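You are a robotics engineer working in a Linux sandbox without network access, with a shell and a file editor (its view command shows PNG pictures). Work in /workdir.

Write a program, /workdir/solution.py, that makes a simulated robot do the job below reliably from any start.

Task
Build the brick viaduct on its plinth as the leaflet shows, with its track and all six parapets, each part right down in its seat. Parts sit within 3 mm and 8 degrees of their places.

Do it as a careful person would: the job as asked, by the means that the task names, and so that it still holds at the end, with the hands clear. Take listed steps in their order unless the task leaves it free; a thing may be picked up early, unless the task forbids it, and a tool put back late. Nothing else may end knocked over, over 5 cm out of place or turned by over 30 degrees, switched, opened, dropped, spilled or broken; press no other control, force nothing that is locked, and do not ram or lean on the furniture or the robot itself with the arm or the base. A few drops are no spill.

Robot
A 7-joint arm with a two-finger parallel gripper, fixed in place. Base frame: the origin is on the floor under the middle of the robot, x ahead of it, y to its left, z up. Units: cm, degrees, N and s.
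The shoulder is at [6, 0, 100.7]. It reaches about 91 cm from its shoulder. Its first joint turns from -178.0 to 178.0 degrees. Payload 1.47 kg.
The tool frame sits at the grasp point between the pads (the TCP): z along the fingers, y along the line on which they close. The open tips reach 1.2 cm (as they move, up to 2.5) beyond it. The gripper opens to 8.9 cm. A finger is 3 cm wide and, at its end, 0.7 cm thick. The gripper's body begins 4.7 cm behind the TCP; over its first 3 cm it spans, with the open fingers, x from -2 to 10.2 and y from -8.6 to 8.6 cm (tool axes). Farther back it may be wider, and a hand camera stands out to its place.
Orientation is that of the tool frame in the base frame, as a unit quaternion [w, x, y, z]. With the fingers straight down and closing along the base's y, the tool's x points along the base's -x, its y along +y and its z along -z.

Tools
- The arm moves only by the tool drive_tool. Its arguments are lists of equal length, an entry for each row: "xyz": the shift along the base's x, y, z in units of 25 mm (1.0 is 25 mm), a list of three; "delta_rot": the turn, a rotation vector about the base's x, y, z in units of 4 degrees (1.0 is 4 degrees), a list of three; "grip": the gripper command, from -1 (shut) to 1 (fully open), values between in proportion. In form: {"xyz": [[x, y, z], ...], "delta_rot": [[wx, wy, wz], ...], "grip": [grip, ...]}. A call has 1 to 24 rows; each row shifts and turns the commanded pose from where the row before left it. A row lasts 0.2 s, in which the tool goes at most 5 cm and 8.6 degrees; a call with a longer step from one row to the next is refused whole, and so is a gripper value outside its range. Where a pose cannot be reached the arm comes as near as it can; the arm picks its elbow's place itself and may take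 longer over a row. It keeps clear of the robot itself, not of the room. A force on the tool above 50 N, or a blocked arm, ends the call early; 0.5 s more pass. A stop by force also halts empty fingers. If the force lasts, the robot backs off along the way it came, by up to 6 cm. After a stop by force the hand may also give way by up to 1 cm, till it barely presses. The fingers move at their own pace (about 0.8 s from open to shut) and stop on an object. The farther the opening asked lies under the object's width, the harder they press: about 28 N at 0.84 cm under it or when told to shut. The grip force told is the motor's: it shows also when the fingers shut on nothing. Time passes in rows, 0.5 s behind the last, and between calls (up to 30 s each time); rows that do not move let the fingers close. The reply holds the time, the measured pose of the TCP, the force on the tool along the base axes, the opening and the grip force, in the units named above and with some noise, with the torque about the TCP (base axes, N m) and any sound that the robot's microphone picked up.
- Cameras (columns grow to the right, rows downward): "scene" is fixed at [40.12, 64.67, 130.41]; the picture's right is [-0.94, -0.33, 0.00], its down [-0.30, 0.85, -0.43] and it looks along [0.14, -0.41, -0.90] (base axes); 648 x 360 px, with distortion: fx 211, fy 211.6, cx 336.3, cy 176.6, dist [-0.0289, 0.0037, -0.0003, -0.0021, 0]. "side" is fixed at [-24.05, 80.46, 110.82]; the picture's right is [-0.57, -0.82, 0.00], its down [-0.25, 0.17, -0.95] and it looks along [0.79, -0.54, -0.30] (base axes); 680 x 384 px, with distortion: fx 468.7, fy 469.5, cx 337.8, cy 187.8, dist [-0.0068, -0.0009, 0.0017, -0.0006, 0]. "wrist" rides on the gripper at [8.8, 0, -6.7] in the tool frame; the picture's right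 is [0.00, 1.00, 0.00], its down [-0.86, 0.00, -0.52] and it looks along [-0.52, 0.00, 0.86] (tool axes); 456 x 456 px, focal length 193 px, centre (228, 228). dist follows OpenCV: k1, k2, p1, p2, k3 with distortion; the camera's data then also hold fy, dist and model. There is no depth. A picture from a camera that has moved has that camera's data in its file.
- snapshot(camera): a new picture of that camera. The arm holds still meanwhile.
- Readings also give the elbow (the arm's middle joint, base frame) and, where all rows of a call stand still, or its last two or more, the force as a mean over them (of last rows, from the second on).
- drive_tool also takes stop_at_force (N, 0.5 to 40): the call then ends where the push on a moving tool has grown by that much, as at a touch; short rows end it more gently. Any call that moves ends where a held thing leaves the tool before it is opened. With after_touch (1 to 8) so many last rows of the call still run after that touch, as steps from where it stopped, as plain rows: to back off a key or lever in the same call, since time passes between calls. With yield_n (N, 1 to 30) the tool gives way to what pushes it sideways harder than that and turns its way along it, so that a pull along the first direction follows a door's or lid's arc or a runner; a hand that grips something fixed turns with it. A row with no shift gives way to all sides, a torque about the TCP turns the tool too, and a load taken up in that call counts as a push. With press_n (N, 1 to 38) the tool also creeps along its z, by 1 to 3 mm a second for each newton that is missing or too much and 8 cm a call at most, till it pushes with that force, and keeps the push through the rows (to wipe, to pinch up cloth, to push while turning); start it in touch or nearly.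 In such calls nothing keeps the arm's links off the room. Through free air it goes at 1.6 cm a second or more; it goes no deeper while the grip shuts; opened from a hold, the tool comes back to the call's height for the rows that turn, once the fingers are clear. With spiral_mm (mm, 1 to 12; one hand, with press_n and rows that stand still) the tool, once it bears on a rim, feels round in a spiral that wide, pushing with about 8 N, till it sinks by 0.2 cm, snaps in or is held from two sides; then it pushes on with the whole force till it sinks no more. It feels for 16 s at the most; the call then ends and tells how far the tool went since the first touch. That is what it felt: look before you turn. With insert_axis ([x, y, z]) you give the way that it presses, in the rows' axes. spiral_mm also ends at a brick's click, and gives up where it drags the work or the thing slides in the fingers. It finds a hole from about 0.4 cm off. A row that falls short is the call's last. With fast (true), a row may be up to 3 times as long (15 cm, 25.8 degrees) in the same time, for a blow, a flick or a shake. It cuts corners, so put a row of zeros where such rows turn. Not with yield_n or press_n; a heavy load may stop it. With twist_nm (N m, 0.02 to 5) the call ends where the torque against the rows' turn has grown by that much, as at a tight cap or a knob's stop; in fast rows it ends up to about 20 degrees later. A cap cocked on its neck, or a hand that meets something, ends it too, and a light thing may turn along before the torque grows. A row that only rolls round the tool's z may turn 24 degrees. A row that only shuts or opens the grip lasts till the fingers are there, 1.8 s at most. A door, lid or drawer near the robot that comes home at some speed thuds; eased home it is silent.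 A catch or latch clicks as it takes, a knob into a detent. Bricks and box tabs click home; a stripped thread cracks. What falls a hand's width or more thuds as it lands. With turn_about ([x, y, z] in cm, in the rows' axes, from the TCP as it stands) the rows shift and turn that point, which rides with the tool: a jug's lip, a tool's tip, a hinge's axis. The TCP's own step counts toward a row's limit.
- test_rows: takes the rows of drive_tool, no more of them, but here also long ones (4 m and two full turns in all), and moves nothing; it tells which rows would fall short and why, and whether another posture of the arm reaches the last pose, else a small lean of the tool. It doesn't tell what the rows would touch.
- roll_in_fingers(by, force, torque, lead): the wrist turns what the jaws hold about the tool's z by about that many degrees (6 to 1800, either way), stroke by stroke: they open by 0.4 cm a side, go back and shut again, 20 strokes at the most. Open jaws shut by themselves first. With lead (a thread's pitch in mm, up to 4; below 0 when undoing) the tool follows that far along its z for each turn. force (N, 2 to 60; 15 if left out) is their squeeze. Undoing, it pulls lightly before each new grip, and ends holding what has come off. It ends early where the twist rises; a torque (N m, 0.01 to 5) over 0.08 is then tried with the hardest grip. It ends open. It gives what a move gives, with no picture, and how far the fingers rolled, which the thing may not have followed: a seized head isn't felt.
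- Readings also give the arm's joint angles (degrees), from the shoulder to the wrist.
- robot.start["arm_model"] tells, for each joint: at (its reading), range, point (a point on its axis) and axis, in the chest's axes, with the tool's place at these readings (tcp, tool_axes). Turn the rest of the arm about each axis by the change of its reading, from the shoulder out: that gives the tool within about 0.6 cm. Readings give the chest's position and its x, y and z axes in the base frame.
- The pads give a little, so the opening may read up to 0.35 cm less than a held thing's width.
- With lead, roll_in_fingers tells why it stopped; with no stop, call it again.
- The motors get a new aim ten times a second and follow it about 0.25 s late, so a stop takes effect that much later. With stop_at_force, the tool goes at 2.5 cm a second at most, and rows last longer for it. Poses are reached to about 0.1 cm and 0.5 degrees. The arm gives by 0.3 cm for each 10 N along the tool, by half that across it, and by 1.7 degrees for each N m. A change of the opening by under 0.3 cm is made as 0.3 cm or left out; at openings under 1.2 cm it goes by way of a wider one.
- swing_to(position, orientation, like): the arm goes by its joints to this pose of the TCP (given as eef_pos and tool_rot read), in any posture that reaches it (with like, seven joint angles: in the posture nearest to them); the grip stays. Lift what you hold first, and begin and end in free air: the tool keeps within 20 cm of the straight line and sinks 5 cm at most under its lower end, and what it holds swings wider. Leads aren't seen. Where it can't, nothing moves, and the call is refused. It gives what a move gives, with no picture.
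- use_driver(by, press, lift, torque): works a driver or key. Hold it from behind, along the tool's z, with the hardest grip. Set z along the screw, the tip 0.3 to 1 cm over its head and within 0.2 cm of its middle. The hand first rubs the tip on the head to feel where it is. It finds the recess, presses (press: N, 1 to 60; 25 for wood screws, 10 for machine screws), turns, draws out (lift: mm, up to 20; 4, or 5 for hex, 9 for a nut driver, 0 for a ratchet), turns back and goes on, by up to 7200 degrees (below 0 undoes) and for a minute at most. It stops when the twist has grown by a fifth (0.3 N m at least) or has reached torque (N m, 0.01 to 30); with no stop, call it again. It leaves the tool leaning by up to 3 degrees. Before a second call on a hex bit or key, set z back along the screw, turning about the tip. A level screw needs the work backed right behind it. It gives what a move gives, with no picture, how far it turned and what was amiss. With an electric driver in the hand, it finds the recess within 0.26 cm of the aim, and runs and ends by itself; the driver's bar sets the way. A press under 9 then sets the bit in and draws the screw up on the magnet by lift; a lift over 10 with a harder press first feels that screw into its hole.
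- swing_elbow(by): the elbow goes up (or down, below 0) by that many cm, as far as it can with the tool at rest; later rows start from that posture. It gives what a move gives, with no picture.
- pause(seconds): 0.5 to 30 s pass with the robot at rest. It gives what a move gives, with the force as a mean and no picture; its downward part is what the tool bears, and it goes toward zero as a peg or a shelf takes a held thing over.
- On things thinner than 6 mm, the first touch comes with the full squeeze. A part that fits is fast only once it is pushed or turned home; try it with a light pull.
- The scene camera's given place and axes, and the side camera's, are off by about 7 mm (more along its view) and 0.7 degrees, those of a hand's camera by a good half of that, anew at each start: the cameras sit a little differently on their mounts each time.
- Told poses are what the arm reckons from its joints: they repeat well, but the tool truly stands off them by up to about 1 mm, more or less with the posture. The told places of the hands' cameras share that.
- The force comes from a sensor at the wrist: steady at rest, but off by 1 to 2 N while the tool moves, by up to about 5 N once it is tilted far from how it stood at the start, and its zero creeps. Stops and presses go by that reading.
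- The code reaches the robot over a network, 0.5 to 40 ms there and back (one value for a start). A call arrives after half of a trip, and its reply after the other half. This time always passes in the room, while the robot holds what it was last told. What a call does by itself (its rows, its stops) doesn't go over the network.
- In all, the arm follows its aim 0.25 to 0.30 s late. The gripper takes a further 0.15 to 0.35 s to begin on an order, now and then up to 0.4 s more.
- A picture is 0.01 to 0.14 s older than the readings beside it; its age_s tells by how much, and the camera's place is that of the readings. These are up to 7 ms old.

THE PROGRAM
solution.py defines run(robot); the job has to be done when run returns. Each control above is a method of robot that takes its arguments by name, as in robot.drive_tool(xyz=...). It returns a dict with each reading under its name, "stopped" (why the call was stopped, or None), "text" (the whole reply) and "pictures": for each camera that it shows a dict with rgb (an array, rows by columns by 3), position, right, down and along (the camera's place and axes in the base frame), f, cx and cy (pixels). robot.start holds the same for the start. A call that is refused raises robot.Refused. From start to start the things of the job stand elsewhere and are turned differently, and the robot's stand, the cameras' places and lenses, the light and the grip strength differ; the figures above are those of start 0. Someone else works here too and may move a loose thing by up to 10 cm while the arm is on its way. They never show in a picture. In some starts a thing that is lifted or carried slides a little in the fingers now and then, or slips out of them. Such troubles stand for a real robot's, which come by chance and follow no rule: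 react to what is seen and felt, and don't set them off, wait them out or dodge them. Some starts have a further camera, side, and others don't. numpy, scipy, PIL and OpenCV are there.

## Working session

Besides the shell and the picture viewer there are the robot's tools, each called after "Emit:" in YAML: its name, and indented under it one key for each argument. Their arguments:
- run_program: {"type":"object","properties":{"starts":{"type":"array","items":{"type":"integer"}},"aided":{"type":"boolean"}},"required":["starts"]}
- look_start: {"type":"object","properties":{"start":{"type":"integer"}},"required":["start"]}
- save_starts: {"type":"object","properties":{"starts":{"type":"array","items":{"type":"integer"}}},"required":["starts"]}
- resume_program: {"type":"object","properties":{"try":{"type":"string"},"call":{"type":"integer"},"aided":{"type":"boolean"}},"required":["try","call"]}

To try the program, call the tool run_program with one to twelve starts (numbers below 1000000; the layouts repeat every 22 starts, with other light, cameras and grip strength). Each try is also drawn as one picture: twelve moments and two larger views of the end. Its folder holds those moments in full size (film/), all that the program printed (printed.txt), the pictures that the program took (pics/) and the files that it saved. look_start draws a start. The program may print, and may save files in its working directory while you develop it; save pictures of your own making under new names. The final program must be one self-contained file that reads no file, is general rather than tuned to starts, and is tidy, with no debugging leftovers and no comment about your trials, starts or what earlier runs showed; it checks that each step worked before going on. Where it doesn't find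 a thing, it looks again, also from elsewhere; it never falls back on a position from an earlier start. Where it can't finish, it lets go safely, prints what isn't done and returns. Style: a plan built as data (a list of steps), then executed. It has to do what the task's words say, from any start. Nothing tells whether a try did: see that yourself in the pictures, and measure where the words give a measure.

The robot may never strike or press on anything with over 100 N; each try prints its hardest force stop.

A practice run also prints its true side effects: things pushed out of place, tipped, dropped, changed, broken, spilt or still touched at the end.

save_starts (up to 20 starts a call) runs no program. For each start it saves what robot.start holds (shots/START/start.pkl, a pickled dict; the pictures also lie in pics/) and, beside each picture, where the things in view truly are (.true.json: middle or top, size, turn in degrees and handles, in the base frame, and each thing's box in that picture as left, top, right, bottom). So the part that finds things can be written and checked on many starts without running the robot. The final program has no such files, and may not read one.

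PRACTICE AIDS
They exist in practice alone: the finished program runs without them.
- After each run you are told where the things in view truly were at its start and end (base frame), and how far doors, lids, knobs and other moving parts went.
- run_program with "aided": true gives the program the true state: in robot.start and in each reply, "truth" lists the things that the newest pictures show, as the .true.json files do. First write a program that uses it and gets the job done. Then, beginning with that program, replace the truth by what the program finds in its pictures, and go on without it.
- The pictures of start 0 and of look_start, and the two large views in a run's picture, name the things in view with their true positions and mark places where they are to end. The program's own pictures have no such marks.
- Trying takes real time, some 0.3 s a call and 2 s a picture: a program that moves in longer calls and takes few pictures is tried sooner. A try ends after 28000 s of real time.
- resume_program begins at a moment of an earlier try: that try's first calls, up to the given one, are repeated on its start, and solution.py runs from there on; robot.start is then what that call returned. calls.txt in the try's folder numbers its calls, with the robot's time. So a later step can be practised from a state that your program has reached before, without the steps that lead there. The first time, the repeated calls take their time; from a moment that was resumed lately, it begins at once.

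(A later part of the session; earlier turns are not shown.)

```bash
cd /workdir; sed -n 135,190p src/h_plan.py; cat src/e_find.py
```

```text
        here = self.failures_at(body)
        self.failed = [pose for pose in self.failed if not any(pose is other for other in here)]

    def reach_cost(self, tool, obstacles, lift):
        """The cost of a pose and of the ways to it and from it, or None."""
        angles = self.arm.solve(tool)
        if angles is None or any(self.arm.solve(pose, angles) is None
                                 for pose in (tool @ shift(0, 0, -STAND_OFF), shift(0, 0, lift) @ tool)):
            return None
        return self.arm.strain(angles) if clearance(self.arm.forearm(angles), obstacles) > 1 else None

    def room(self, tool, width, obstacles, sides):
        """The widest of the openings that leaves the hand room on its way in, and a cost for tightness."""
        if clearance(solids(hand_boxes(max(width + 2 * sides[-1], 1.3), width), tool), obstacles, 0.2) < 0.1:
            return None, None
        way = way_in(tool)
        for side in sides:
            opening = max(width + 2 * side, 1.3)
            gap = clearance(solids(hand_boxes(opening, width), way), obstacles, 0.5)
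            if gap > 0.1 and opening < OPEN:
                return opening, 1.5 * (0.5 - gap) + 0.8 * (sides[0] - side)
        return None, None

    def picks(self, body, grasps, obstacles, extra_cost=lambda grasp: 0):
        """The grasps that can be had on the part as it lies, cheapest first, with opening and cost."""
        own, beyond_reach = body.solids(), set()
        costs = [grasp.cost + slant_cost(body.pose @ grasp.pose) + extra_cost(grasp) for grasp in grasps]
        for index in np.argsort(costs):
            if np.isinf(costs[index]):
                return
            grasp = grasps[index]
            tool = body.pose @ grasp.pose
            if (spot := tuple(np.round(np.r_[tool[:3, 3] / 0.7, 10 * tool[:3, :2].ravel()]))) in beyond_reach:
                continue
            opening, tightness = self.room(tool, grasp.width, obstacles, (0.9, 0.6, 0.35))
            if not opening or clearance(solids(hand_boxes(grasp.width + 0.4 if grasp.square else opening), tool), own) < 0.1:
                continue
            if (strain := self.reach_cost(tool, obstacles, 5)) is not None:
                again = sum(abs(tool[:3, 1] @ pose[:3, 1]) ** 4 * (1 + (np.abs(tool - pose).max() < 0.6)) / 2
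                            for pose in self.failures_at(body))
                yield grasp, opening, costs[index], tightness + strain + 2.5 * again
            else:
                beyond_reach.add(spot)

    def to_seat(self, body, seat, proud):
        """The best transfer of a part into its seat, where it may be let go that much proud."""
        obstacles, best = self.obstacles(body), None
        goals = [way.pose for way in body.at(seat).ways_round()]

        def at_seat(grasp):
            tool = seat @ grasp.pose
            return slant_cost(tool) if grasp.square and tilt_of(-tool[:3, 2]) < 40 else np.inf

        for grasp, opening, base, extra in self.picks(body, grasps_of(body), obstacles, at_seat):
            if best and base > best.cost:
                break
# ------------------------------------------------------------------------------- finding parts

AREA = np.array([(-62.0, -24.0), (62.0, 20.0)])
HUES = np.array([0, 0.25 + 0.255j, 0.48 + 0.36j, 0.28 + 0.42j, 0, 0.38 + 0.56j, 0.03 + 1j])
LEVELS = (-BOARD_THICKNESS, 0.0, 0.7, 2.2)
FACES = [np.eye(4), spin(X, 90), spin(Y, 90)]


def palette_of(site, views):
    """The chroma of each material in this light, from that of the board, the lawn and the table."""
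    def median(xs, ys, z):
        points = apply(site, np.array(list(itertools.product(xs, ys, [z])), float))
        seen = np.concatenate([view.at(view.chroma, points[view.shows(points)]) for view in views])
        return np.median(seen.real) + 1j * np.median(seen.imag)

    board = median(range(-17, 18, 2), (-11, -9, -7, 7, 9), 0)
    palette = board + HUES * abs(median(range(-17, 18, 2), (-4, 4), 2.2) - board)
    palette[TABLE] = median((-49, -47, -45, 45, 47, 49), range(-22, 12, 2), -BOARD_THICKNESS)
    return palette


def leaflet_at(site, x, y, yaw):
    return site @ shift(x, y, -BOARD_THICKNESS) @ spin(Z, yaw) @ spin(X, -30)


def spot_leaflet(site, views, palette):
    """The leaflet's pose: its foot is the line behind the board with table before it and none on it."""
    poses = np.array([leaflet_at(site, *place) for place in itertools.product(
        np.arange(-5, 5.1, 1), np.arange(12.5, 21, 0.25), np.arange(-9, 9.1, 1))])
    foot, scores = np.outer(np.linspace(-20.5, 20.5, 42), X), 0
    for view in views:
        table = np.exp(-0.5 * (np.abs(view.chroma - palette[TABLE]) / 0.08) ** 2)
        before, on = (view.pixels_under(poses, foot + offset) for offset in ((0, -0.35, -0.2), (0, 0, 0.4)))
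        scores += ((table[before] - table[on]) * view.free[before] * view.free[on]).sum(1)
    return poses[scores.argmax()]


def levelled(body, height):
    """The body set flat on its lowest face at that height."""
    axes = body.pose[:3, :3]
    up = np.abs(axes[2]).argmax()
    body = body.at(about(body.middle, aligning(axes[:, up] * np.sign(axes[2, up]), Z)) @ body.pose)
    return body.at(shift(0, 0, height - body.bottom) @ body.pose)


def turned_over(body):
    """The poses that fill the same room as the body's but differ from it."""
    axes = (X, Y, Z) if body.kind == "abutment" else (X,)
    return [body.at(body.pose @ about(body.shape.middle, spin(axis, 180))) for axis in axes]


def plausible(body, colour, support):
    """A parapet's thin sides take on the colour of what is near them."""
    return support > 0.45 and colour > (-0.35 if body.kind == "parapet" else 0.2 if support < 0.65 else 0)


class Ground:
    """The height, in the site, of what loose parts can rest on."""
    CELL = 0.05

    def __init__(self, site, bodies):
        self.to_cells = np.diag([1 / self.CELL, 1 / self.CELL, 1, 1]) @ shift(*-AREA[0], 0) @ invert(site)
        heights = np.full(np.int32((AREA[1] - AREA[0]) / self.CELL)[::-1], -BOARD_THICKNESS, np.float32)
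        boxes = [apply(self.to_cells @ body.pose, corners) for body in [Body(BOARD_TILES, site)] + list(bodies)
                 for corners in box_corners(body.shape.boxes)]
        for corners in sorted(boxes, key=lambda box: box[:, 2].max()):
            cv2.fillConvexPoly(heights, cv2.convexHull(np.int32(corners[:, :2])), corners[:, 2].max())
        self.lowest, self.highest = cv2.erode(heights, np.ones((7, 7))), cv2.dilate(heights, np.ones((7, 7)))

    def allow_for(self, body):
        """Lets things rest on a loose part, too."""
        corners, top = apply(self.to_cells @ body.pose, box_corners(body.shape.hull)), np.zeros_like(self.highest, np.uint8)
        cv2.fillConvexPoly(top, cv2.convexHull(np.int32(corners[:, :2])), 1)
        self.highest[top > 0] = np.maximum(self.highest[top > 0], corners[:, 2].max())

    def height_at(self, x, y):
        column, row = np.int32((np.clip((x, y), AREA[0], AREA[1] - 1) - AREA[0]) / self.CELL)
        return round(float(self.lowest[row, column]), 2)

    def depth(self, shape, poses):
        """How far the shape is sunk at each of the poses; below zero it floats."""
        matrices = self.to_cells @ poses
        x, y, z = (matrices[:, :3, :3] @ shape.edges[::2, 0].T + matrices[:, :3, 3:]).transpose(1, 0, 2)
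        cells = y.astype(int).clip(0, len(self.lowest) - 1), x.astype(int).clip(0, self.lowest.shape[1] - 1)
        return (self.lowest[cells] - z).max(1).clip(0) - (z - self.highest[cells]).min(1).clip(0)

    def misfit(self, body):
        return abs(self.depth(body.shape, body.pose[None])[0])

    def rested(self, body, eye):
        """The body moved along the line of sight from the eye till it rests on the ground."""
        ray = eye - body.middle
        return body.at(shift(ray / ray[2] * self.depth(body.shape, body.pose[None])[0]) @ body.pose)


class Evidence:
    """Tells for each pixel how much better a part's material fits it than what is known to be there."""

    def __init__(self, world, views, known, grounded=True):
        self.site, self.palette, self.leaflet = world.site, world.palette, world.leaflet
        self.views, self.known, self.tops, self.best_views = views, list(known), {}, {}
        self.gains = {view: self._gain_of(view) for view in views}
        self.ground = Ground(self.site, known) if grounded else None
        self.slots = [part("parapet", self.site @ shift(x, y, 0.3)) for x in (25.6, 37.4) for y in (-9, -13, -17)]

    def _paint(self, view):
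        """The material that each pixel should show, and the height of the top of the box that it belongs to."""
        paint, tops = np.full(view.free.shape, 255, np.uint8), np.zeros_like(view.free)
        for x, y in itertools.product(range(-64, 64, 8), range(-24, 24, 8)):
            view.fill(paint, apply(self.site, CORNERS * (8, 8, 0) + (x, y, -BOARD_THICKNESS)), TABLE)
        for x, z in itertools.product(range(-24, 24, 8), range(0, 32, 4)):
            view.fill(paint, apply(self.leaflet.pose, CORNERS * (8, 0, 4) + (x, 0, z)), 255)
        boxes = [(apply(body.pose, corners), material) for body in [Body(BOARD_TILES, self.site)] + self.known
                 for corners, material in zip(box_corners(body.shape.boxes), body.shape.materials)]
        for corners, material in sorted(boxes, key=lambda box: box[0][:, 2].max()):
            view.fill(paint, corners, material)
            view.fill(tops, corners, max(corners[:, 2].max() - self.site[2, 3], 0))
        return paint, tops

    def _gain_of(self, view):
        redder = np.maximum(view.chroma.real - self.palette[BRICK].real - 0.03, 0)
        chroma = (view.chroma - redder * (1 + 0.16j)).astype(np.complex64)
        noise = 1.5 / view.tone[..., 1] ** 2

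        def likeness(colour, spread):
            return np.exp(-0.5 * (np.abs(chroma - colour) / (spread + noise)) ** 2)

        paint, self.tops[view] = self._paint(view)
        colours = self.palette.astype(np.complex64)
        first, second = (colours[np.minimum(change(paint, np.ones((3, 3))), GRASS)] for change in (cv2.erode, cv2.dilate))
        blend = np.clip(((chroma - first) * np.conj(second - first)).real / (np.abs(second - first) ** 2 + 1e-6), 0, 1)
        behind = np.where(paint <= GRASS, 0.25 + likeness(first + blend * (second - first), 0.03),
                          0.5 + 0.7 * likeness(colours[GRAVEL], 0.05))
        gain = np.zeros((STONE + 1, *paint.shape), np.float32)
        for material in (GRAVEL, BRICK, STONE):
            fit = 0.1 + likeness(colours[material], 0.07 if material == BRICK else 0.05)
            gain[material] = (fit - behind) / (fit + behind) * view.trust * view.free
        gain[BOARD] = view.free
        return gain

    def explain(self, body):
        """Takes the pixels of a body that has been found out of the evidence."""
        self.known.append(body)
        self.ground.allow_for(body)
        for view, gain in self.gains.items():
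            covered = np.zeros_like(view.free)
            for corners in box_corners(body.shape.boxes):
                view.fill(covered, apply(body.pose, corners), 1)
            gain[:, cv2.dilate(covered, np.ones((3, 3))) > 0] = 0

    def views_on(self, body):
        """The few views that show most of the place where the body is."""
        cell = tuple(np.round(body.middle[:2] / 6))
        if cell not in self.best_views:
            points = np.r_[6 * np.array(cell), self.site[2, 3]] + np.vstack([CORNERS * 8, CORNERS * 4 + 2]) - (4, 4, 0)
            skin = body.shape.skin[0] + 0.01 * body.shape.skin[1]
            self.best_views[cell] = sorted(self.views, key=lambda view: -(
                view.shows(points) / np.linalg.norm(points - view.eye, axis=1) ** 2
            ).sum() * (0.1 + view.unhidden(body, skin[::4], self.known).mean()))[:6]
        return self.best_views[cell]

    def weigh(self, body, poses):
        """For poses near the body's: the colour evidence, the area seen and the edge evidence."""
        points, normals, materials, area = body.shape.skin
        colour, seen, lines = np.zeros((3, len(poses)))
        for view in self.views_on(body):
            gain = self.gains[view]
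            to_eye = np.einsum("nji,nj->ni", poses[:, :3, :3], view.eye - poses[:, :3, 3]) - body.shape.middle
            front = view.unhidden(body, points + 0.01 * normals, self.known)
            facing = area * np.maximum(unit(to_eye) @ normals[front].T, 0)
            rows, columns = view.pixels_under(poses, points[front])
            colour += (gain[materials[front], rows, columns] * facing).sum(1)
            seen += (gain[BOARD, rows, columns] * facing).sum(1)
            edge, across, _ = view.edges_of(body, self.known)
            rows, columns = view.pixels_under(poses, edge)
            lines += ((view.grain[rows, columns] * gain[BOARD, rows, columns]) @ (across @ (1, -1j)) ** 2).real
        return colour, seen, lines * body.shape.step

    def score(self, body, poses=None):
        poses = body.pose[None] if poses is None else poses
        colour, seen, lines = self.weigh(body, poses)
        misfit = (np.abs(self.ground.depth(body.shape, poses)) - 0.15).clip(0, 2) if self.ground else 0
        return colour + 0.15 * lines - 0.4 * seen * misfit

    def seeds(self, kind, area, count, cell=0.4):
        """Rough poses where the pictures agree on something of the part's colour and size."""
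        shape = SHAPES[kind]
        size = tuple(np.int32((area[1] - area[0]) / cell))
        images = [np.dstack([gain[np.unique(shape.materials)].max(0), gain[BOARD], self.tops[view]])
                  for view, gain in self.gains.items()]

        @functools.cache
        def layer(z):
            plane = self.site @ shift(*area[0], z) @ np.diag([cell, cell, 1, 1])
            flats = (view.flatten(image, plane, size) for view, image in zip(self.views, images))
            total = sum(flat[..., :2] * (flat[..., 2:] < max(z, 0) + 1.5) for flat in flats)
            return total[..., 0] / (total[..., 1] + 1)

        heights, across, found = np.arange(-0.9, 30, 0.6), np.arange(-18, 19) * cell, []
        for face, level in itertools.product(FACES, {*LEVELS, *(self.ground.height_at(x, 1.6) for x in (-9, 0, 9))}):
            length, width, height = np.abs(face[:3, :3]) @ shape.size
            if height > 4 * min(length, width) and kind != "pier":
                continue
            slab = np.mean([layer(z) for z in heights[(heights > level) & (heights < level + max(height, 0.7))]], 0)
            matches = np.array([cv2.filter2D(slab, -1, np.float32(
                (np.abs(across * np.cos(yaw) + across[:, None] * np.sin(yaw)) < length / 2)
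                & (np.abs(across[:, None] * np.cos(yaw) - across * np.sin(yaw)) < width / 2)))
                for yaw in np.radians(range(0, 180, 10))]) * cell ** 2 / (length * width)
            best = matches.max(0)
            for row, column in zip(*np.nonzero((best > 0.02) & (best == cv2.dilate(best, np.ones((7, 7)))))):
                place = np.r_[area[0] + cell * np.array([column, row]), level + height / 2]
                if level < 1 or (np.abs(place[:2]) < PLINTH.hull[1, :2]).all():
                    turn = spin(Z, 10 * matches[:, row, column].argmax()) @ face
                    found.append((best[row, column], part(kind, self.site @ shift(place) @ turn @ shift(-shape.middle))))
        found = [body for _, body in sorted(found, key=lambda item: -item[0])[:12 * count]]
        chosen = []
        for body in sorted(found, key=lambda body: -self.score(body)[0]):
            if sum(np.linalg.norm(body.middle - other.middle) < 3 for other in chosen) < 2:
                chosen.append(body)
        return chosen[:2 * count]

    def search(self, body, pivot=None, reach=0.6, rounds=6):
        """Climbs to the best pose near a rough one; with a pivot, only across and about that axis."""
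        lever = np.linalg.norm(body.shape.size * (1 - np.eye(3)), axis=1) / 2
        axis = np.arange(3) == pivot
        spread = np.diag(np.r_[np.ones(3), 1 / lever] * reach * (np.r_[~axis, axis] if axis.any() else 1)) ** 2
        for _ in range(rounds):
            steps = RANDOM.multivariate_normal(np.zeros(6), spread, 60 if axis.any() else 150)
            motions = np.tile(np.eye(4), (len(steps), 1, 1))
            motions[:, :3, :3], motions[:, :3, 3] = Rotation.from_rotvec(steps[:, 3:]).as_matrix(), steps[:, :3]
            scores = self.score(body, body.pose @ about(body.shape.middle, motions))
            best = steps[np.argsort(-scores)[:len(steps) // 10]]
            body = body.at(body.pose @ about(body.shape.middle, twist(best.mean(0))))
            spread = 0.25 * spread + 0.75 * best.T @ best / len(best)
        return body

    def pattern(self, body):
        """For a track, from -1 to 1: how well the side that lies up, patterned or plain, fits its pose."""
        if body.kind != "track" or abs(body.pose[2, 2]) < 0.8:
            return 0.0
        up = np.sign(body.pose[2, 2])
        points = np.array(list(itertools.product(np.linspace(-6, 6, 20), np.linspace(-0.6, 0.6, 5), [0.4 + 0.45 * up])))
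        grain = np.concatenate([view.at(view.grain, apply(body.pose, points[view.unhidden(body, points, self.known)]))
                                for view in self.views_on(body)])
        return up * np.clip((np.abs(grain) - 0.25).sum() / (0.1 * len(grain) + 1), -1, 1)

    def settle(self, body):
        """Fits the edges, either way up, and flat on whatever it may stand on if that fits as well."""
        views = self.views_on(body)
        ways = sorted([body] + turned_over(body), key=lambda way: -self.score(way)[0] * (1 + 0.05 * way.pose[2, 2]))[:2]
        ways += [self.search(way, rounds=10) for way in ways]
        fits = [fit_edges(way, views, self.known, radii=(2, 1.5, 1.5)) for way in ways]
        eye = np.mean([view.eye for view in views], 0)
        fits += [fit_edges(self.ground.rested(way, eye), views, self.known, (1, 1, 0.01, 1, 1, 15), radii=(2, 1.5))
                 for way, _ in fits if 0.15 < self.ground.misfit(way) < 2]
        flats = []
        for (way, _), level in itertools.product(fits, LEVELS):
            flat = levelled(way, self.site[2, 3] + level)
            if (flat.distance(way) < 0.9 and self.ground.misfit(flat) < 0.06
                    and all(flat.distance(other) > 0.15 for other in flats)):
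                flats.append(flat)
        for flat in flats:
            flat, support = fit_edges(flat, views, self.known, LEVEL, radii=(2, 1.5, 1.5))
            fits.append((flat, support + 0.1))
        for slot in self.slots:
            if body.kind == "parapet" and abs(body.pose[2, 2]) > 0.9 and np.linalg.norm(slot.middle - body.middle) < 1:
                flat, support = fit_edges(slot, views, self.known, np.multiply(LEVEL, 0.1), radii=(2, 1.5))
                fits.append((flat, support + 0.2))

        def merit(way, support):
            colour, seen, _ = self.weigh(way, way.pose[None])
            return (support + 0.5 * colour[0] / (seen[0] + 1e-6) - 0.5 * max(self.ground.misfit(way) - 0.12, 0)
                    + 0.08 * way.pose[2, 2] + 0.15 * self.pattern(way))
        return max(fits, key=lambda fit: merit(*fit))[0]

    def quality(self, body):
        """How well the colours and the edges bear a body out, each from 0 to 1, and the area seen."""
        colour, seen, _ = self.weigh(body, body.pose[None])
        support = fit_edges(body, self.views_on(body), self.known, (0.01,) * 6, radii=(2,))[1]
        return colour[0] / (0.6 * seen[0] + 1e-6), support, seen[0]

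    def belies(self, body):
        """Whether the place of a body is in plain view, and the body is not there."""
        colour, support, seen = self.quality(body)
        if DEBUG: DEBUG('seen', body, round(colour, 2), round(support, 2), round(seen / body.shape.face, 1))
        return seen > 2 * body.shape.face and not plausible(body, colour, support)

    def leanings(self, body):
        """The best two poses found from starts at which the part leans, as it may on something else."""
        axes = [axis for axis in body.pose[:3, :3].T if abs(axis[2]) < 0.8]
        starts = [way.at(about(way.middle, spin(axis, tilt)) @ way.pose)
                  for way in [body] + turned_over(body) * (body.kind == "abutment") for axis in axes for tilt in (-22, 22)]
        return sorted((self.search(start, reach=0.9, rounds=8) for start in starts), key=lambda way: -self.score(way)[0])[:2]

    def confirm(self, *rivals):
        """The best of these readings of one thing, if the pictures bear it out; it then counts as known."""
        readings = sorted(map(self.settle, rivals), key=lambda body: -self.score(body)[0])
        colour, support, _ = self.quality(readings[0])
        if support < 0.6 and colour > 0.05:
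            readings += [self.settle(way) for reading in readings[:2] for way in self.leanings(reading)]
        body = max(readings, key=lambda body: self.score(body)[0] * (0.5 + self.quality(body)[1]))
        colour, support, seen = self.quality(body)
        if DEBUG: DEBUG(self, body)
        if plausible(body, colour, support) and seen > 0.8 * body.shape.face:
            self.explain(body)
            return body
        return None

    def find(self, missing, area, likely):
        """Looks for the missing kinds, also at likely poses: big parts before parapets, the plainest first."""
        found = []
        for group in ([kind for kind in missing if kind != "parapet"], [kind for kind in missing if kind == "parapet"]):
            wanted = None
            while group and len(group) != wanted:
                wanted = len(group)
                rough = [self.search(seed, np.abs(seed.pose[2, :3]).argmax()) for kind in sorted(set(group))
                         for seed in self.seeds(kind, area, group.count(kind) + 1)] + self.slots + likely
                while rough := [body for body in rough if body.kind in group
                                and all(clearance(body.hull(), other.hull()) > -0.4 for other in found)]:
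                    scores, rough = zip(*sorted(((self.score(body)[0], body) for body in rough), key=lambda pair: -pair[0]))
                    if scores[0] < 0:
                        break
                    rivals = [rough[0]] + [body for score, body in zip(scores[1:], rough[1:]) if score > 0.4 * scores[0]
                                           and clearance(body.hull(), rough[0].hull()) < -0.4][:3]
                    rough = [body for body in rough if body not in rivals]
                    if body := self.confirm(*rivals):
                        found.append(body)
                        group.remove(body.kind)
        return found

DEBUG=None
```

```bash
cd /workdir; cat dg.sh dq.sh mk.sh ed.py; cat exp4.py; ls runs | tail -20
```

```text
#!/bin/sh
# compact diag: dg.sh run [from] [to]
for d in /workdir/runs/$1; do echo "== $d"; awk -v f=${2:-0} -v t=${3:-99999} '$1>=f && $1<=t' $d/diag.txt | grep -v "confirm\| seen \|REFUSED swing\| gauge -\?0.0" | grep -v "hold \[-\?0.0[0-9]*, -\?0.0[0-9]*, -\?0.0[0-9]*\] \[-\?0\.[0-9], -\?0\.[0-9], -\?0\.[0-9]\]" | grep -v "sight \[.*\] 0\.[5-9]" | sed 's/, /,/g; s/  */ /g; s/PLAN [a-z ]* \([a-z]*(\)/P \1/; s/\(\.[0-9]\)[0-9]\([, ]\)\(.*t[0-9]*)\)/\1\2\3/' | cut -c1-125; done
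#!/bin/sh
./dg.sh "$1" $2 $3 | grep -v "insert.*gap -\?0.[01]\| judge.*\[-\?0.0[0-9]*\(,-\?0.0[0-9]*\)\?\]\|seat cost [012]\|insert \[0,0\]\| stand .* -\?0.0"
cat /workdir/src/[a-z]_*.py > /workdir/via.py
def sub(f,a,b):
    f='/workdir/src/'+f; s=open(f).read(); assert s.count(a)==1,(f,a,s.count(a)); open(f,'w').write(s.replace(a,b))
def between(f,a,b,new):
    """replace from the start of a up to the start of b"""
    f='/workdir/src/'+f; s=open(f).read(); assert s.count(a)==1,(f,a,s.count(a)); i=s.index(a); j=s.index(b,i+1) if b else len(s); open(f,'w').write(s[:i]+new+s[j:])
"""recovery practice: parts are turned on their backs first, and tracks are let fall on the decks"""
import numpy as np,itertools,exp3
def main(via,rec,flips,chance=None,on_deck=2):
    from types import SimpleNamespace as NS
    V=NS(**vars(via)); g=np.random.default_rng(int(rec.start['pictures']['wrist']['rgb'].sum()))
    explore=via.Builder.explore; insert=via.Builder.insert; left=[on_deck]
    def flip(b,body):
        P,w,h=b.planner,b.world,b.hand; obs=P.obstacles(body); spots=P.free_spots(body)[:5]
        gs=[x for x in via.grasps_of(body) if abs(x.pose[1,1])>0.99 and 30<via.tilt_of(-x.pose[:3,2])<50]
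        for grasp,opening,_,_ in P.picks(body,gs,obs,lambda x:-0.8*abs(x.pose[0,3])):
            for sign,spot,yaw in itertools.product((1,-1),spots,range(0,360,30)):
                s=body.at(spot@via.spin(V.Z,yaw)@via.spin(V.Y,sign*108)@via.shift(-body.shape.middle)); s=s.at(via.shift(0,0,spot[2,3]+0.4-s.bottom)@s.pose); tool=s.pose@grasp.pose
                if via.tilt_of(-tool[:3,2])>80: continue
                land=body.at(spot@via.spin(V.Z,yaw)@via.shift(sign*body.shape.size[0]*0.35,0,0.1))
                if P.elbow_room(land,obs)>1.5 and P.room(tool,grasp.width,obs,(0.6,))[0] and P.reach_cost(tool,obs,4) is not None:
                    b.take(via.Transfer(body,grasp,opening,s.pose,False,0)); h.travel(via.shift(0,0,3)@tool,w.obstacles()); h.drive(tool,step=0.4,touch=3)
                    lost=b.let_go(1.0); rec.note('FLIP',body.kind); raise via.Setback('flipped',lost)
        rec.note('no flip')
    def ex(self):
        explore(self)
        for kind in flips:
            body=min((x for x in self.world.loose if x.kind==kind and x.pose[2,2]>0.999),key=lambda x:abs(self.planner.reach(x.middle)-50),default=None)
            body and self.carefully(lambda:flip(self,body),0)
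    def ins(self,step,goal):
        if step.kind=='track' and left[0]>0 and g.random()<0.8:
            left[0]-=1; h=self.hand; d=g.uniform(-1,1,4)*(3,0.9,1,9); mid=goal[:3,3]
            pose=via.shift(self.world.site[:3,:3]@np.r_[d[:2],3+d[2]])@via.about(mid,via.spin(V.Z,d[3]))@goal
            h.travel(pose@via.invert(h.held.pose),self.world.obstacles()); lost=h.load; h.grip(h.reading['width']+0.9); rec.note('DROP on deck',d.round(1)); raise via.Setback('the track has left the fingers',lost)
        return insert(self,step,goal)
    via.Builder.explore=ex; via.Builder.insert=ins
    exp3.main(via,rec,chance or {})
024_start111
024_start119
024_start123
025_start11
025_start16
025_start5
025_start7
026_start0
026_start122
026_start14
026_start17
026_start5
026_start6
026_start8
026_start9
027_start110
027_start119
027_start18
027_start21
028_start0
```

```bash
cd /workdir; ./dq.sh 027_start18 | tail -90
```

```text
== /workdir/runs/027_start18
 49 109 gauge -0.2
 60 132 FLIP track
 60 132 !! flipped
 71 150 no flip
 171 293 insert [0,1] gap 0.8 seat [0.03,-0.02]
 191 318 sight [0.03,-0.04,0.0] 0.15 
 191 318 !! the arch is not where it was
 345 553 insert [0,1] gap 0.47 seat [0.03,0.07]
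 358 568 P tra(8.4,-15.51,1.10 y-0 t0) seat cost 3.0 w2.5 o4.3 t0>0 sq1
 373 592 DROP on deck [-0.3 0.5 -1. -7.6]
 373 592 !! the track has left the fingers
 383 607 P tra(-7.0,0.21,13.81 y172 t7) drag [0.2,-0.9] t0
 399 635 P tra(-7.0,0.01,13.81 y170 t10) drag [0.1,-0.8] t0
 415 661 P tra(-6.6,-0.30,13.68 y171 t1) drag [-0.1,1.0] t0
 431 688 P tra(-6.7,0.58,13.65 y171 t0) drag [-0.1,-1.3] t0
 452 722 rub 0.25
 458 734 rub 0.28
 462 741 judge tra(-6.7,-0.10,13.30 y175 t0) 0 [0.27,0.27] e[0.02,-0.11,-0.29] t0
 462 741 !! the left track is not right in its seat
 473 759 P tra(-6.5,0.07,13.66 y177 t1) seat cost 7.7 w2.5 o4.3 t1>0 sq1
 486 782 DROP on deck [-1.8 0.8 -0.7 -1.6]
 486 782 !! the track has left the fingers
 496 799 P tra(-8.5,0.68,13.93 y4 t3) drag [1.7,-1.0] t0
 512 823 P tra(-7.4,0.04,13.88 y5 t10) drag [0.6,-0.4] t0
 528 846 P tra(-7.4,-0.08,13.91 y6 t6) drag [0.6,0.5] t0
 553 883 rub 0.24
 557 891 judge tra(-6.7,0.24,13.30 y4 t0) 0 [0.14,0.22] e[-0.01,-0.05,-0.29] t5
 557 891 !! the left track is not right in its seat
 568 906 P tra(-6.7,0.51,13.52 y1 t9) drag [-0.1,-0.5] t0
 590 940 rub 0.18
 596 952 rub 0.19
 600 959 judge tra(-6.7,0.37,13.30 y1 t0) 0 [0.15,0.15] e[-0.09,0.01,-0.19] t8
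 616 982 P tra(-12.4,-9.52,0.25 y0 t180) drag [-13.0,-3.5] t0
 645 1037 P tra(-20.1,-10.54,0.40 y-1 t180) tra(-33.00,-7.00,6.73 y30 t90) cost 6.4 w2.5 o4.3 t32>58 sq1
 673 1076 P tra(-38.2,-10.04,0.40 y30 t0) seat cost 3.0 w2.5 o4.3 t0>0 sq1
 695 1105 insert [1,0] gap 1.04 seat [-0.0,0.2]
 700 1109 insert [2,0] gap 1.05 seat [-0.01,0.22]
 704 1112 insert [3,0] gap 1.02 seat [-0.01,0.22]
 709 1117 insert [4,0] gap 0.79 seat [0.02,0.23]
 714 1122 insert [5,0] gap 0.99 seat [0.02,0.19]
 715 1122 !! the right track does not go into its seat
 758 1188 rub 0.19
 762 1195 judge tra(-6.7,0.37,13.30 y1 t0) 0 [0.14,0.15] e[-0.16,-0.21,-0.19] t9
 762 1195 P tra(-33.1,-14.38,0.40 y-30 t0) seat cost 3.0 w2.5 o4.3 t0>0 sq1
 790 1235 P par(25.6,-17.03,1.15 y0 t0) par(-33.00,-14.50,0.85 y-30 t0) cost 1.7 w0.6 o2.4 t0>0 sq1
 819 1285 P par(37.4,-13.02,1.15 y-0 t0) par(-33.00,3.00,0.85 y120 t0) cost 1.8 w0.6 o2.4 t0>0 sq1
 849 1339 P par(-33.0,-14.42,0.85 y-30 t0) par(-33.00,-14.50,0.85 y-60 t0) cost 1.4 w0.6 o2.4 t0>0 sq1
 874 1384 P par(-33.0,-14.50,0.85 y-60 t0) par(-33.00,-14.50,0.85 y-30 t0) cost 1.4 w0.6 o2.4 t0>0 sq1
 899 1428 P par(-32.9,-14.46,0.85 y-30 t0) par(-33.00,-14.50,0.85 y-30 t0) cost 1.4 w0.6 o2.4 t0>0 sq1
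 925 1472 P par(-32.9,-14.54,0.85 y-30 t0) par(-33.00,-14.50,0.85 y-60 t0) cost 1.3 w0.6 o2.4 t0>0 sq1
 951 1519 P par(-32.9,-14.54,0.85 y-60 t0) par(-33.00,-14.50,0.85 y-60 t0) cost 1.4 w0.6 o2.4 t0>0 sq1
 976 1563 P par(-33.0,-14.54,0.85 y-60 t0) par(-33.00,-14.50,0.85 y-30 t0) cost 1.4 w0.6 o2.4 t0>0 sq1
1002 1609 P par(-33.0,-14.49,0.85 y-30 t0) par(-33.00,-14.50,0.85 y-60 t0) cost 1.3 w0.6 o2.4 t0>0 sq1
1027 1654 P par(-32.9,-14.49,0.85 y-60 t0) par(-33.00,-14.50,0.85 y-30 t0) cost 1.3 w0.6 o2.4 t0>0 sq1
1052 1697 P par(-32.9,-14.52,0.85 y-60 t0) par(-33.00,-14.50,0.85 y-30 t0) cost 1.5 w0.6 o2.4 t0>0 sq1
1077 1740 P par(-33.0,-14.53,0.85 y-60 t0) par(-33.00,-14.50,0.85 y-60 t0) cost 1.5 w0.6 o2.4 t0>0 sq1
1102 1782 P par(-33.0,-14.45,0.85 y-30 t0) par(-33.00,-14.50,0.85 y-60 t0) cost 1.3 w0.6 o2.4 t0>0 sq1
1127 1824 P par(-33.0,-14.51,0.85 y-30 t0) par(-33.00,-14.50,0.85 y-60 t0) cost 1.3 w0.6 o2.4 t0>0 sq1
1152 1867 P par(-33.0,-14.52,0.85 y-30 t0) par(-33.00,-14.50,0.85 y-60 t0) cost 1.4 w0.6 o2.4 t0>0 sq1
1177 1909 P par(-33.0,-14.55,0.85 y-30 t0) par(-33.00,-14.50,0.85 y-60 t0) cost 1.4 w0.6 o2.4 t0>0 sq1
1202 1953 P par(-32.9,-14.51,0.85 y-60 t0) par(-33.00,-14.50,0.85 y-60 t0) cost 1.4 w0.6 o2.4 t0>0 sq1
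1227 1995 P par(-33.0,-14.48,0.84 y-30 t0) par(-33.00,-14.50,0.85 y-60 t0) cost 1.4 w0.6 o2.4 t0>0 sq1
1252 2039 P par(-32.9,-14.43,0.85 y-60 t0) par(-33.00,-14.50,0.85 y-60 t0) cost 1.4 w0.6 o2.4 t0>0 sq1
1277 2082 P par(-33.0,-14.54,0.84 y-60 t0) par(-33.00,-14.50,0.85 y-60 t0) cost 1.4 w0.6 o2.4 t0>0 sq1
1473 2379 P par(46.9,-1.71,-0.91 y62 t90) par(-33.00,-14.50,4.39 y-90 t90) cost 8.6 w1.7 o3.5 t20>70 sq1
1481 2396 STOP stopped in row 1: the force on the tool passed its limit at 50 N (the readings are from after the stop); the c
1481 2396 !! the fingers missed the parapet
1491 2409 P par(45.8,-1.28,-0.91 y66 t90) par(-33.00,-14.50,4.39 y-90 t90) cost 9.7 w1.7 o3.5 t20>70 sq1
1527 2478 P par(-32.9,-14.44,4.39 y95 t90) par(-33.00,-14.50,0.85 y180 t0) cost 4.7 w0.6 o2.4 t46>44 sq1
1556 2525 P par(-33.0,-14.47,0.85 y-90 t0) par(-33.00,-14.50,0.85 y-60 t0) cost 1.5 w0.6 o2.4 t0>0 sq1
1600 2587 P par(-33.0,-14.48,0.85 y-60 t0) par(-33.00,-14.50,0.85 y-60 t0) cost 1.4 w0.6 o2.4 t0>0 sq1
```

```bash
cd /workdir; ./dq.sh 027_start110 | sed -n 1,70p; ./dq.sh 027_start21 | sed -n 1,45p
```

```text
== /workdir/runs/027_start110
 49 116 gauge -inf
 60 138 FLIP track
 60 138 !! flipped
 85 178 FLIP parapet
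 85 178 !! flipped
 219 384 P arc(30.9,4.09,2.40 y6 t0) seat cost 3.0 w4.0 o5.8 t32>32 sq1
 254 440 P arc(43.3,-1.80,1.75 y58 t9) arc(-33.00,5.50,2.40 y60 t0) cost 3.3 w4.0 o5.8 t35>44 sq1
 265 456 STOP stopped in row 2: the held thing left the tool; the commanded pose is now the measured one
 265 456 !! the arch has left the fingers
 275 468 P arc(43.1,-2.23,1.73 y56 t9) arc(-33.00,5.50,2.40 y150 t0) cost 3.2 w4.0 o5.8 t23>32 sq1
 388 640 P dec(-44.9,-13.02,-0.26 y85 t14) dec(-36.00,-12.00,0.95 y70 t14) cost 12.8 w7.0 o8.8 t45>45 sq0
 396 652 !! the fingers missed the deck
 408 670 P dec(-45.4,-12.95,-0.26 y108 t11) seat cost 3.8 w5.6 o7.4 t12>10 sq1
 416 682 STOP stopped in row 4: the held thing left the tool; the commanded pose is now the measured one
 416 682 !! the deck has left the fingers
 426 695 P dec(-45.1,-12.70,-0.20 y106 t12) seat cost 3.2 w5.6 o6.8 t14>10 sq1
 464 750 DROP on deck [-1.9 0.9 -0.3 -3.5]
 464 750 !! the track has left the fingers
 475 765 P tra(-8.8,0.55,13.93 y8 t3) drag [2.1,-1.1] t0
 491 791 P tra(-8.1,0.17,13.90 y7 t10) drag [1.4,-0.6] t0
 507 814 P tra(-8.0,0.16,13.86 y7 t7) drag [1.3,-0.6] t0
 523 837 P tra(-8.0,0.12,13.90 y7 t7) drag [1.3,-0.6] t0
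 539 862 P tra(-7.8,0.03,13.86 y6 t9) seat cost 8.2 w2.5 o3.7 t9>0 sq1
 542 868 sight [0.01,0.02,-0.0] 0.47 e[0.0,0.01,0.07] t11
 578 918 P tra(2.7,-9.55,0.40 y-0 t180) tra(-33.00,-12.00,6.73 y-180 t90) cost 6.2 w2.5 o4.3 t20>70 sq1
 624 991 DROP on deck [ 2.1 -0.7 -0. 0.2]
 624 991 !! the track has left the fingers
 635 1007 P tra(8.8,-0.66,13.96 y1 t3) drag [-2.0,0.8] t0
 651 1033 P tra(7.7,-0.16,13.98 y1 t10) drag [-0.9,0.3] t0
 667 1056 P tra(7.1,0.03,13.89 y2 t9) drag [-0.3,0.2] t0
 683 1080 P tra(6.8,0.15,13.92 y2 t8) drag [-0.0,-0.3] t0
 699 1103 P tra(6.8,0.04,13.96 y3 t7) seat cost 7.8 w2.5 o4.3 t7>0 sq1
 705 1116 !! the fingers missed the track
 716 1134 P tra(6.8,0.06,13.86 y3 t5) drag [0.0,-0.3] t0
 732 1159 P tra(6.8,-0.09,13.71 y3 t3) drag [-0.0,0.4] t0
 757 1202 judge tra(6.7,0.16,13.30 y3 t0) 0 [0.15,-0.24] e[-0.11,-0.02,0.01] t8
 757 1202 !! the right track is not right in its seat
 768 1217 P tra(6.7,0.18,13.76 y4 t4) drag [0.1,-0.4] t0
 784 1245 P tra(6.7,0.02,13.86 y4 t4) drag [0.0,0.3] t0
 805 1279 rub 0.16
 812 1293 judge tra(6.7,0.07,13.30 y3 t0) 0 [0.16,-0.22] e[-0.03,-0.03,0.01] t8
 812 1293 !! the right track is not right in its seat
 829 1322 !! the fingers missed the track
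 849 1357 judge tra(6.8,0.24,13.30 y2 t0) 0 [-0.06,-inf] e[0.0,0.07,0.11] t3
 849 1357 !! the right track is not right in its seat
 860 1372 P tra(6.7,0.18,13.54 y1 t8) drag [0.1,-0.2] t0
 885 1417 judge tra(6.6,0.13,13.30 y2 t0) 0 [-0.04,-0.36] e[-0.14,0.09,0.11] t3
 885 1417 !! the right track is not right in its seat
 896 1432 P tra(6.8,0.05,13.34 y0 t5) drag [-0.0,-0.1] t0
 921 1476 judge tra(6.6,0.09,13.30 y2 t0) 0 [-0.04,-inf] e[-0.15,0.05,0.11] t3
 921 1476 !! the right track is not right in its seat
 932 1493 P tra(6.7,0.04,13.27 y1 t3) drag [0.0,0.1] t0
 968 1548 insert [0,1] gap 0.42 seat [0.04,-0.01]
 973 1553 insert [0,2] gap 0.41 seat [0.02,-0.01]
 978 1558 insert [0,3] gap 0.4 seat [0.01,0.0]
 983 1564 insert [0,4] gap 0.4 seat [0.02,0.0]
 989 1571 insert [0,5] gap 0.41 seat [-0.0,0.01]
 995 1577 insert [0,6] gap 0.44 seat [0.0,-0.02]
1000 1582 insert [0,7] gap 0.4 seat [0.02,0.02]
1005 1588 insert [0,8] gap 0.44 seat [0.04,0.0]
1006 1588 !! the far left parapet does not go into its seat
1011 1595 STOP stopped in row 7: the held thing left the tool; the commanded pose is now the measured one
1011 1595 !! the parapet has left the fingers
1076 1693 P par(27.9,-6.69,0.85 y174 t0) seat cost 3.3 w0.6 o2.4 t10>10 sq1
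1102 1731 judge par(9.0,2.24,13.60 y180 t0) 0 [-inf,-inf] 
1102 1731 !! the far right parapet is not right in its seat
1113 1748 P par(9.0,2.25,13.22 y-0 t6) drag [-7.4,7.4] t12
1133 1787 P par(44.8,-12.80,-0.35 y95 t0) seat cost 5.4 w0.6 o1.8 t20>20 sq1
1159 1832 judge par(9.1,2.38,13.60 y1 t0) 0 [-inf,-inf] e[-0.02,-0.06,0.51] t0
== /workdir/runs/027_start21
 50 114 gauge -0.24
 61 136 FLIP track
 61 136 !! flipped
 86 178 FLIP deck
 86 178 !! flipped
 156 285 STOP stopped in row 5: the held thing left the tool; the commanded pose is now the measured one
 156 285 !! the pier has left the fingers
 222 376 P pie(-21.7,-8.60,3.00 y-4 t84) seat cost 6.0 w2.0 o3.8 t52>32 sq1
 399 645 P dec(-33.0,-16.07,0.60 y90 t180) dec(-36.00,-12.00,4.46 y90 t90) cost 5.6 w5.6 o7.4 t32>58 sq1
 412 665 hold [-0.34,0.0,0.23] [0.1,0.3,0.0] [0.87,0.81,1.03,0.88,0.78] e[-0.01,0.04,-0.05] t90
 427 688 P dec(-36.0,-11.99,4.46 y-16 t90) dec(-33.00,-7.00,0.60 y120 t0) cost 5.4 w5.6 o7.4 t46>44 sq1
 477 768 P tra(8.4,-15.49,1.10 y-0 t0) seat cost 3.2 w2.5 o4.3 t0>0 sq1
 491 790 STOP the held thing left the tool; the commanded pose is now the measured one
 491 790 !! the track has left the fingers
 501 801 P tra(-9.7,-0.20,14.22 y164 t12) drag [3.1,1.6] t0
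 517 825 P tra(-8.6,0.59,14.22 y163 t6) drag [1.6,-1.8] t0
 533 848 P tra(-7.4,-0.50,14.19 y166 t12) drag [0.8,1.8] t0
 549 870 P tra(-6.9,0.69,13.65 y164 t0) drag [-0.1,-1.9] t0
 565 892 P tra(-7.0,-0.38,13.66 y154 t1) seat cost 7.6 w2.5 o4.3 t1>0 sq1
 578 914 DROP on deck [-0.5 -0.5 -0.4 -0.2]
 578 914 !! the track has left the fingers
 588 929 P tra(-7.3,-0.62,13.92 y-1 t3) drag [0.5,0.7] t0
 604 951 P tra(-7.1,-0.08,13.91 y-2 t9) drag [0.4,0.3] t0
 626 982 rub 0.24
 633 995 judge tra(-6.9,-0.06,13.30 y-2 t0) 0 [0.12,0.1] e[-0.03,-0.06,-0.32] t0
 647 1015 P tra(-9.0,-9.54,0.40 y-0 t180) tra(-33.00,-9.50,6.73 y30 t90) cost 6.2 w2.5 o4.3 t32>58 sq1
 651 1024 STOP stopped in row 4: the force on the tool passed its limit at 63 N (the readings are from after the stop); the c
 651 1024 !! the hand fell short
 653 1027 P tra(-9.0,-9.54,0.40 y-0 t180) tra(-33.00,-9.50,6.73 y-150 t90) cost 7.5 w2.5 o4.3 t20>70 sq1
 661 1037 gauge 0.76
 663 1039 !! the fingers missed the track
 680 1064 P tra(-9.1,-8.70,0.27 y8 t179) drag [-15.9,-4.3] t0
 699 1103 P tra(-18.8,-10.16,0.40 y6 t180) tra(-33.00,-9.50,6.73 y30 t90) cost 6.2 w2.5 o4.3 t32>58 sq1
 732 1153 P tra(-32.9,-9.45,6.73 y123 t90) seat cost 9.8 w2.5 o4.3 t58>32 sq1
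 762 1199 judge tra(6.6,-0.08,13.30 y-0 t0) 0 [-0.21,-0.07] e[-0.08,0.03,-0.02] t0
 762 1199 !! the right track is not right in its seat
 773 1216 P tra(6.7,-0.01,13.35 y0 t0) drag [-0.0,-0.2] t0
 798 1253 judge tra(6.7,-0.18,13.30 y0 t0) 0 [-0.2,-0.06] e[-0.0,-0.07,-0.02] t0
 798 1253 !! the right track is not right in its seat
 809 1270 P tra(6.7,-0.12,13.37 y0 t2) drag [-0.0,0.1] t0
 834 1307 judge tra(6.9,-0.09,13.30 y1 t0) 0 [-0.16,-0.04] e[0.09,0.02,-0.02] t0
 834 1307 !! the right track is not right in its seat
 845 1319 P tra(6.8,-0.00,13.30 y0 t1) drag [-0.1,-0.2] t0
 870 1357 judge tra(6.7,-0.12,13.30 y0 t0) 0 [-0.21,-0.06] e[-0.06,-0.01,-0.02] t0
```

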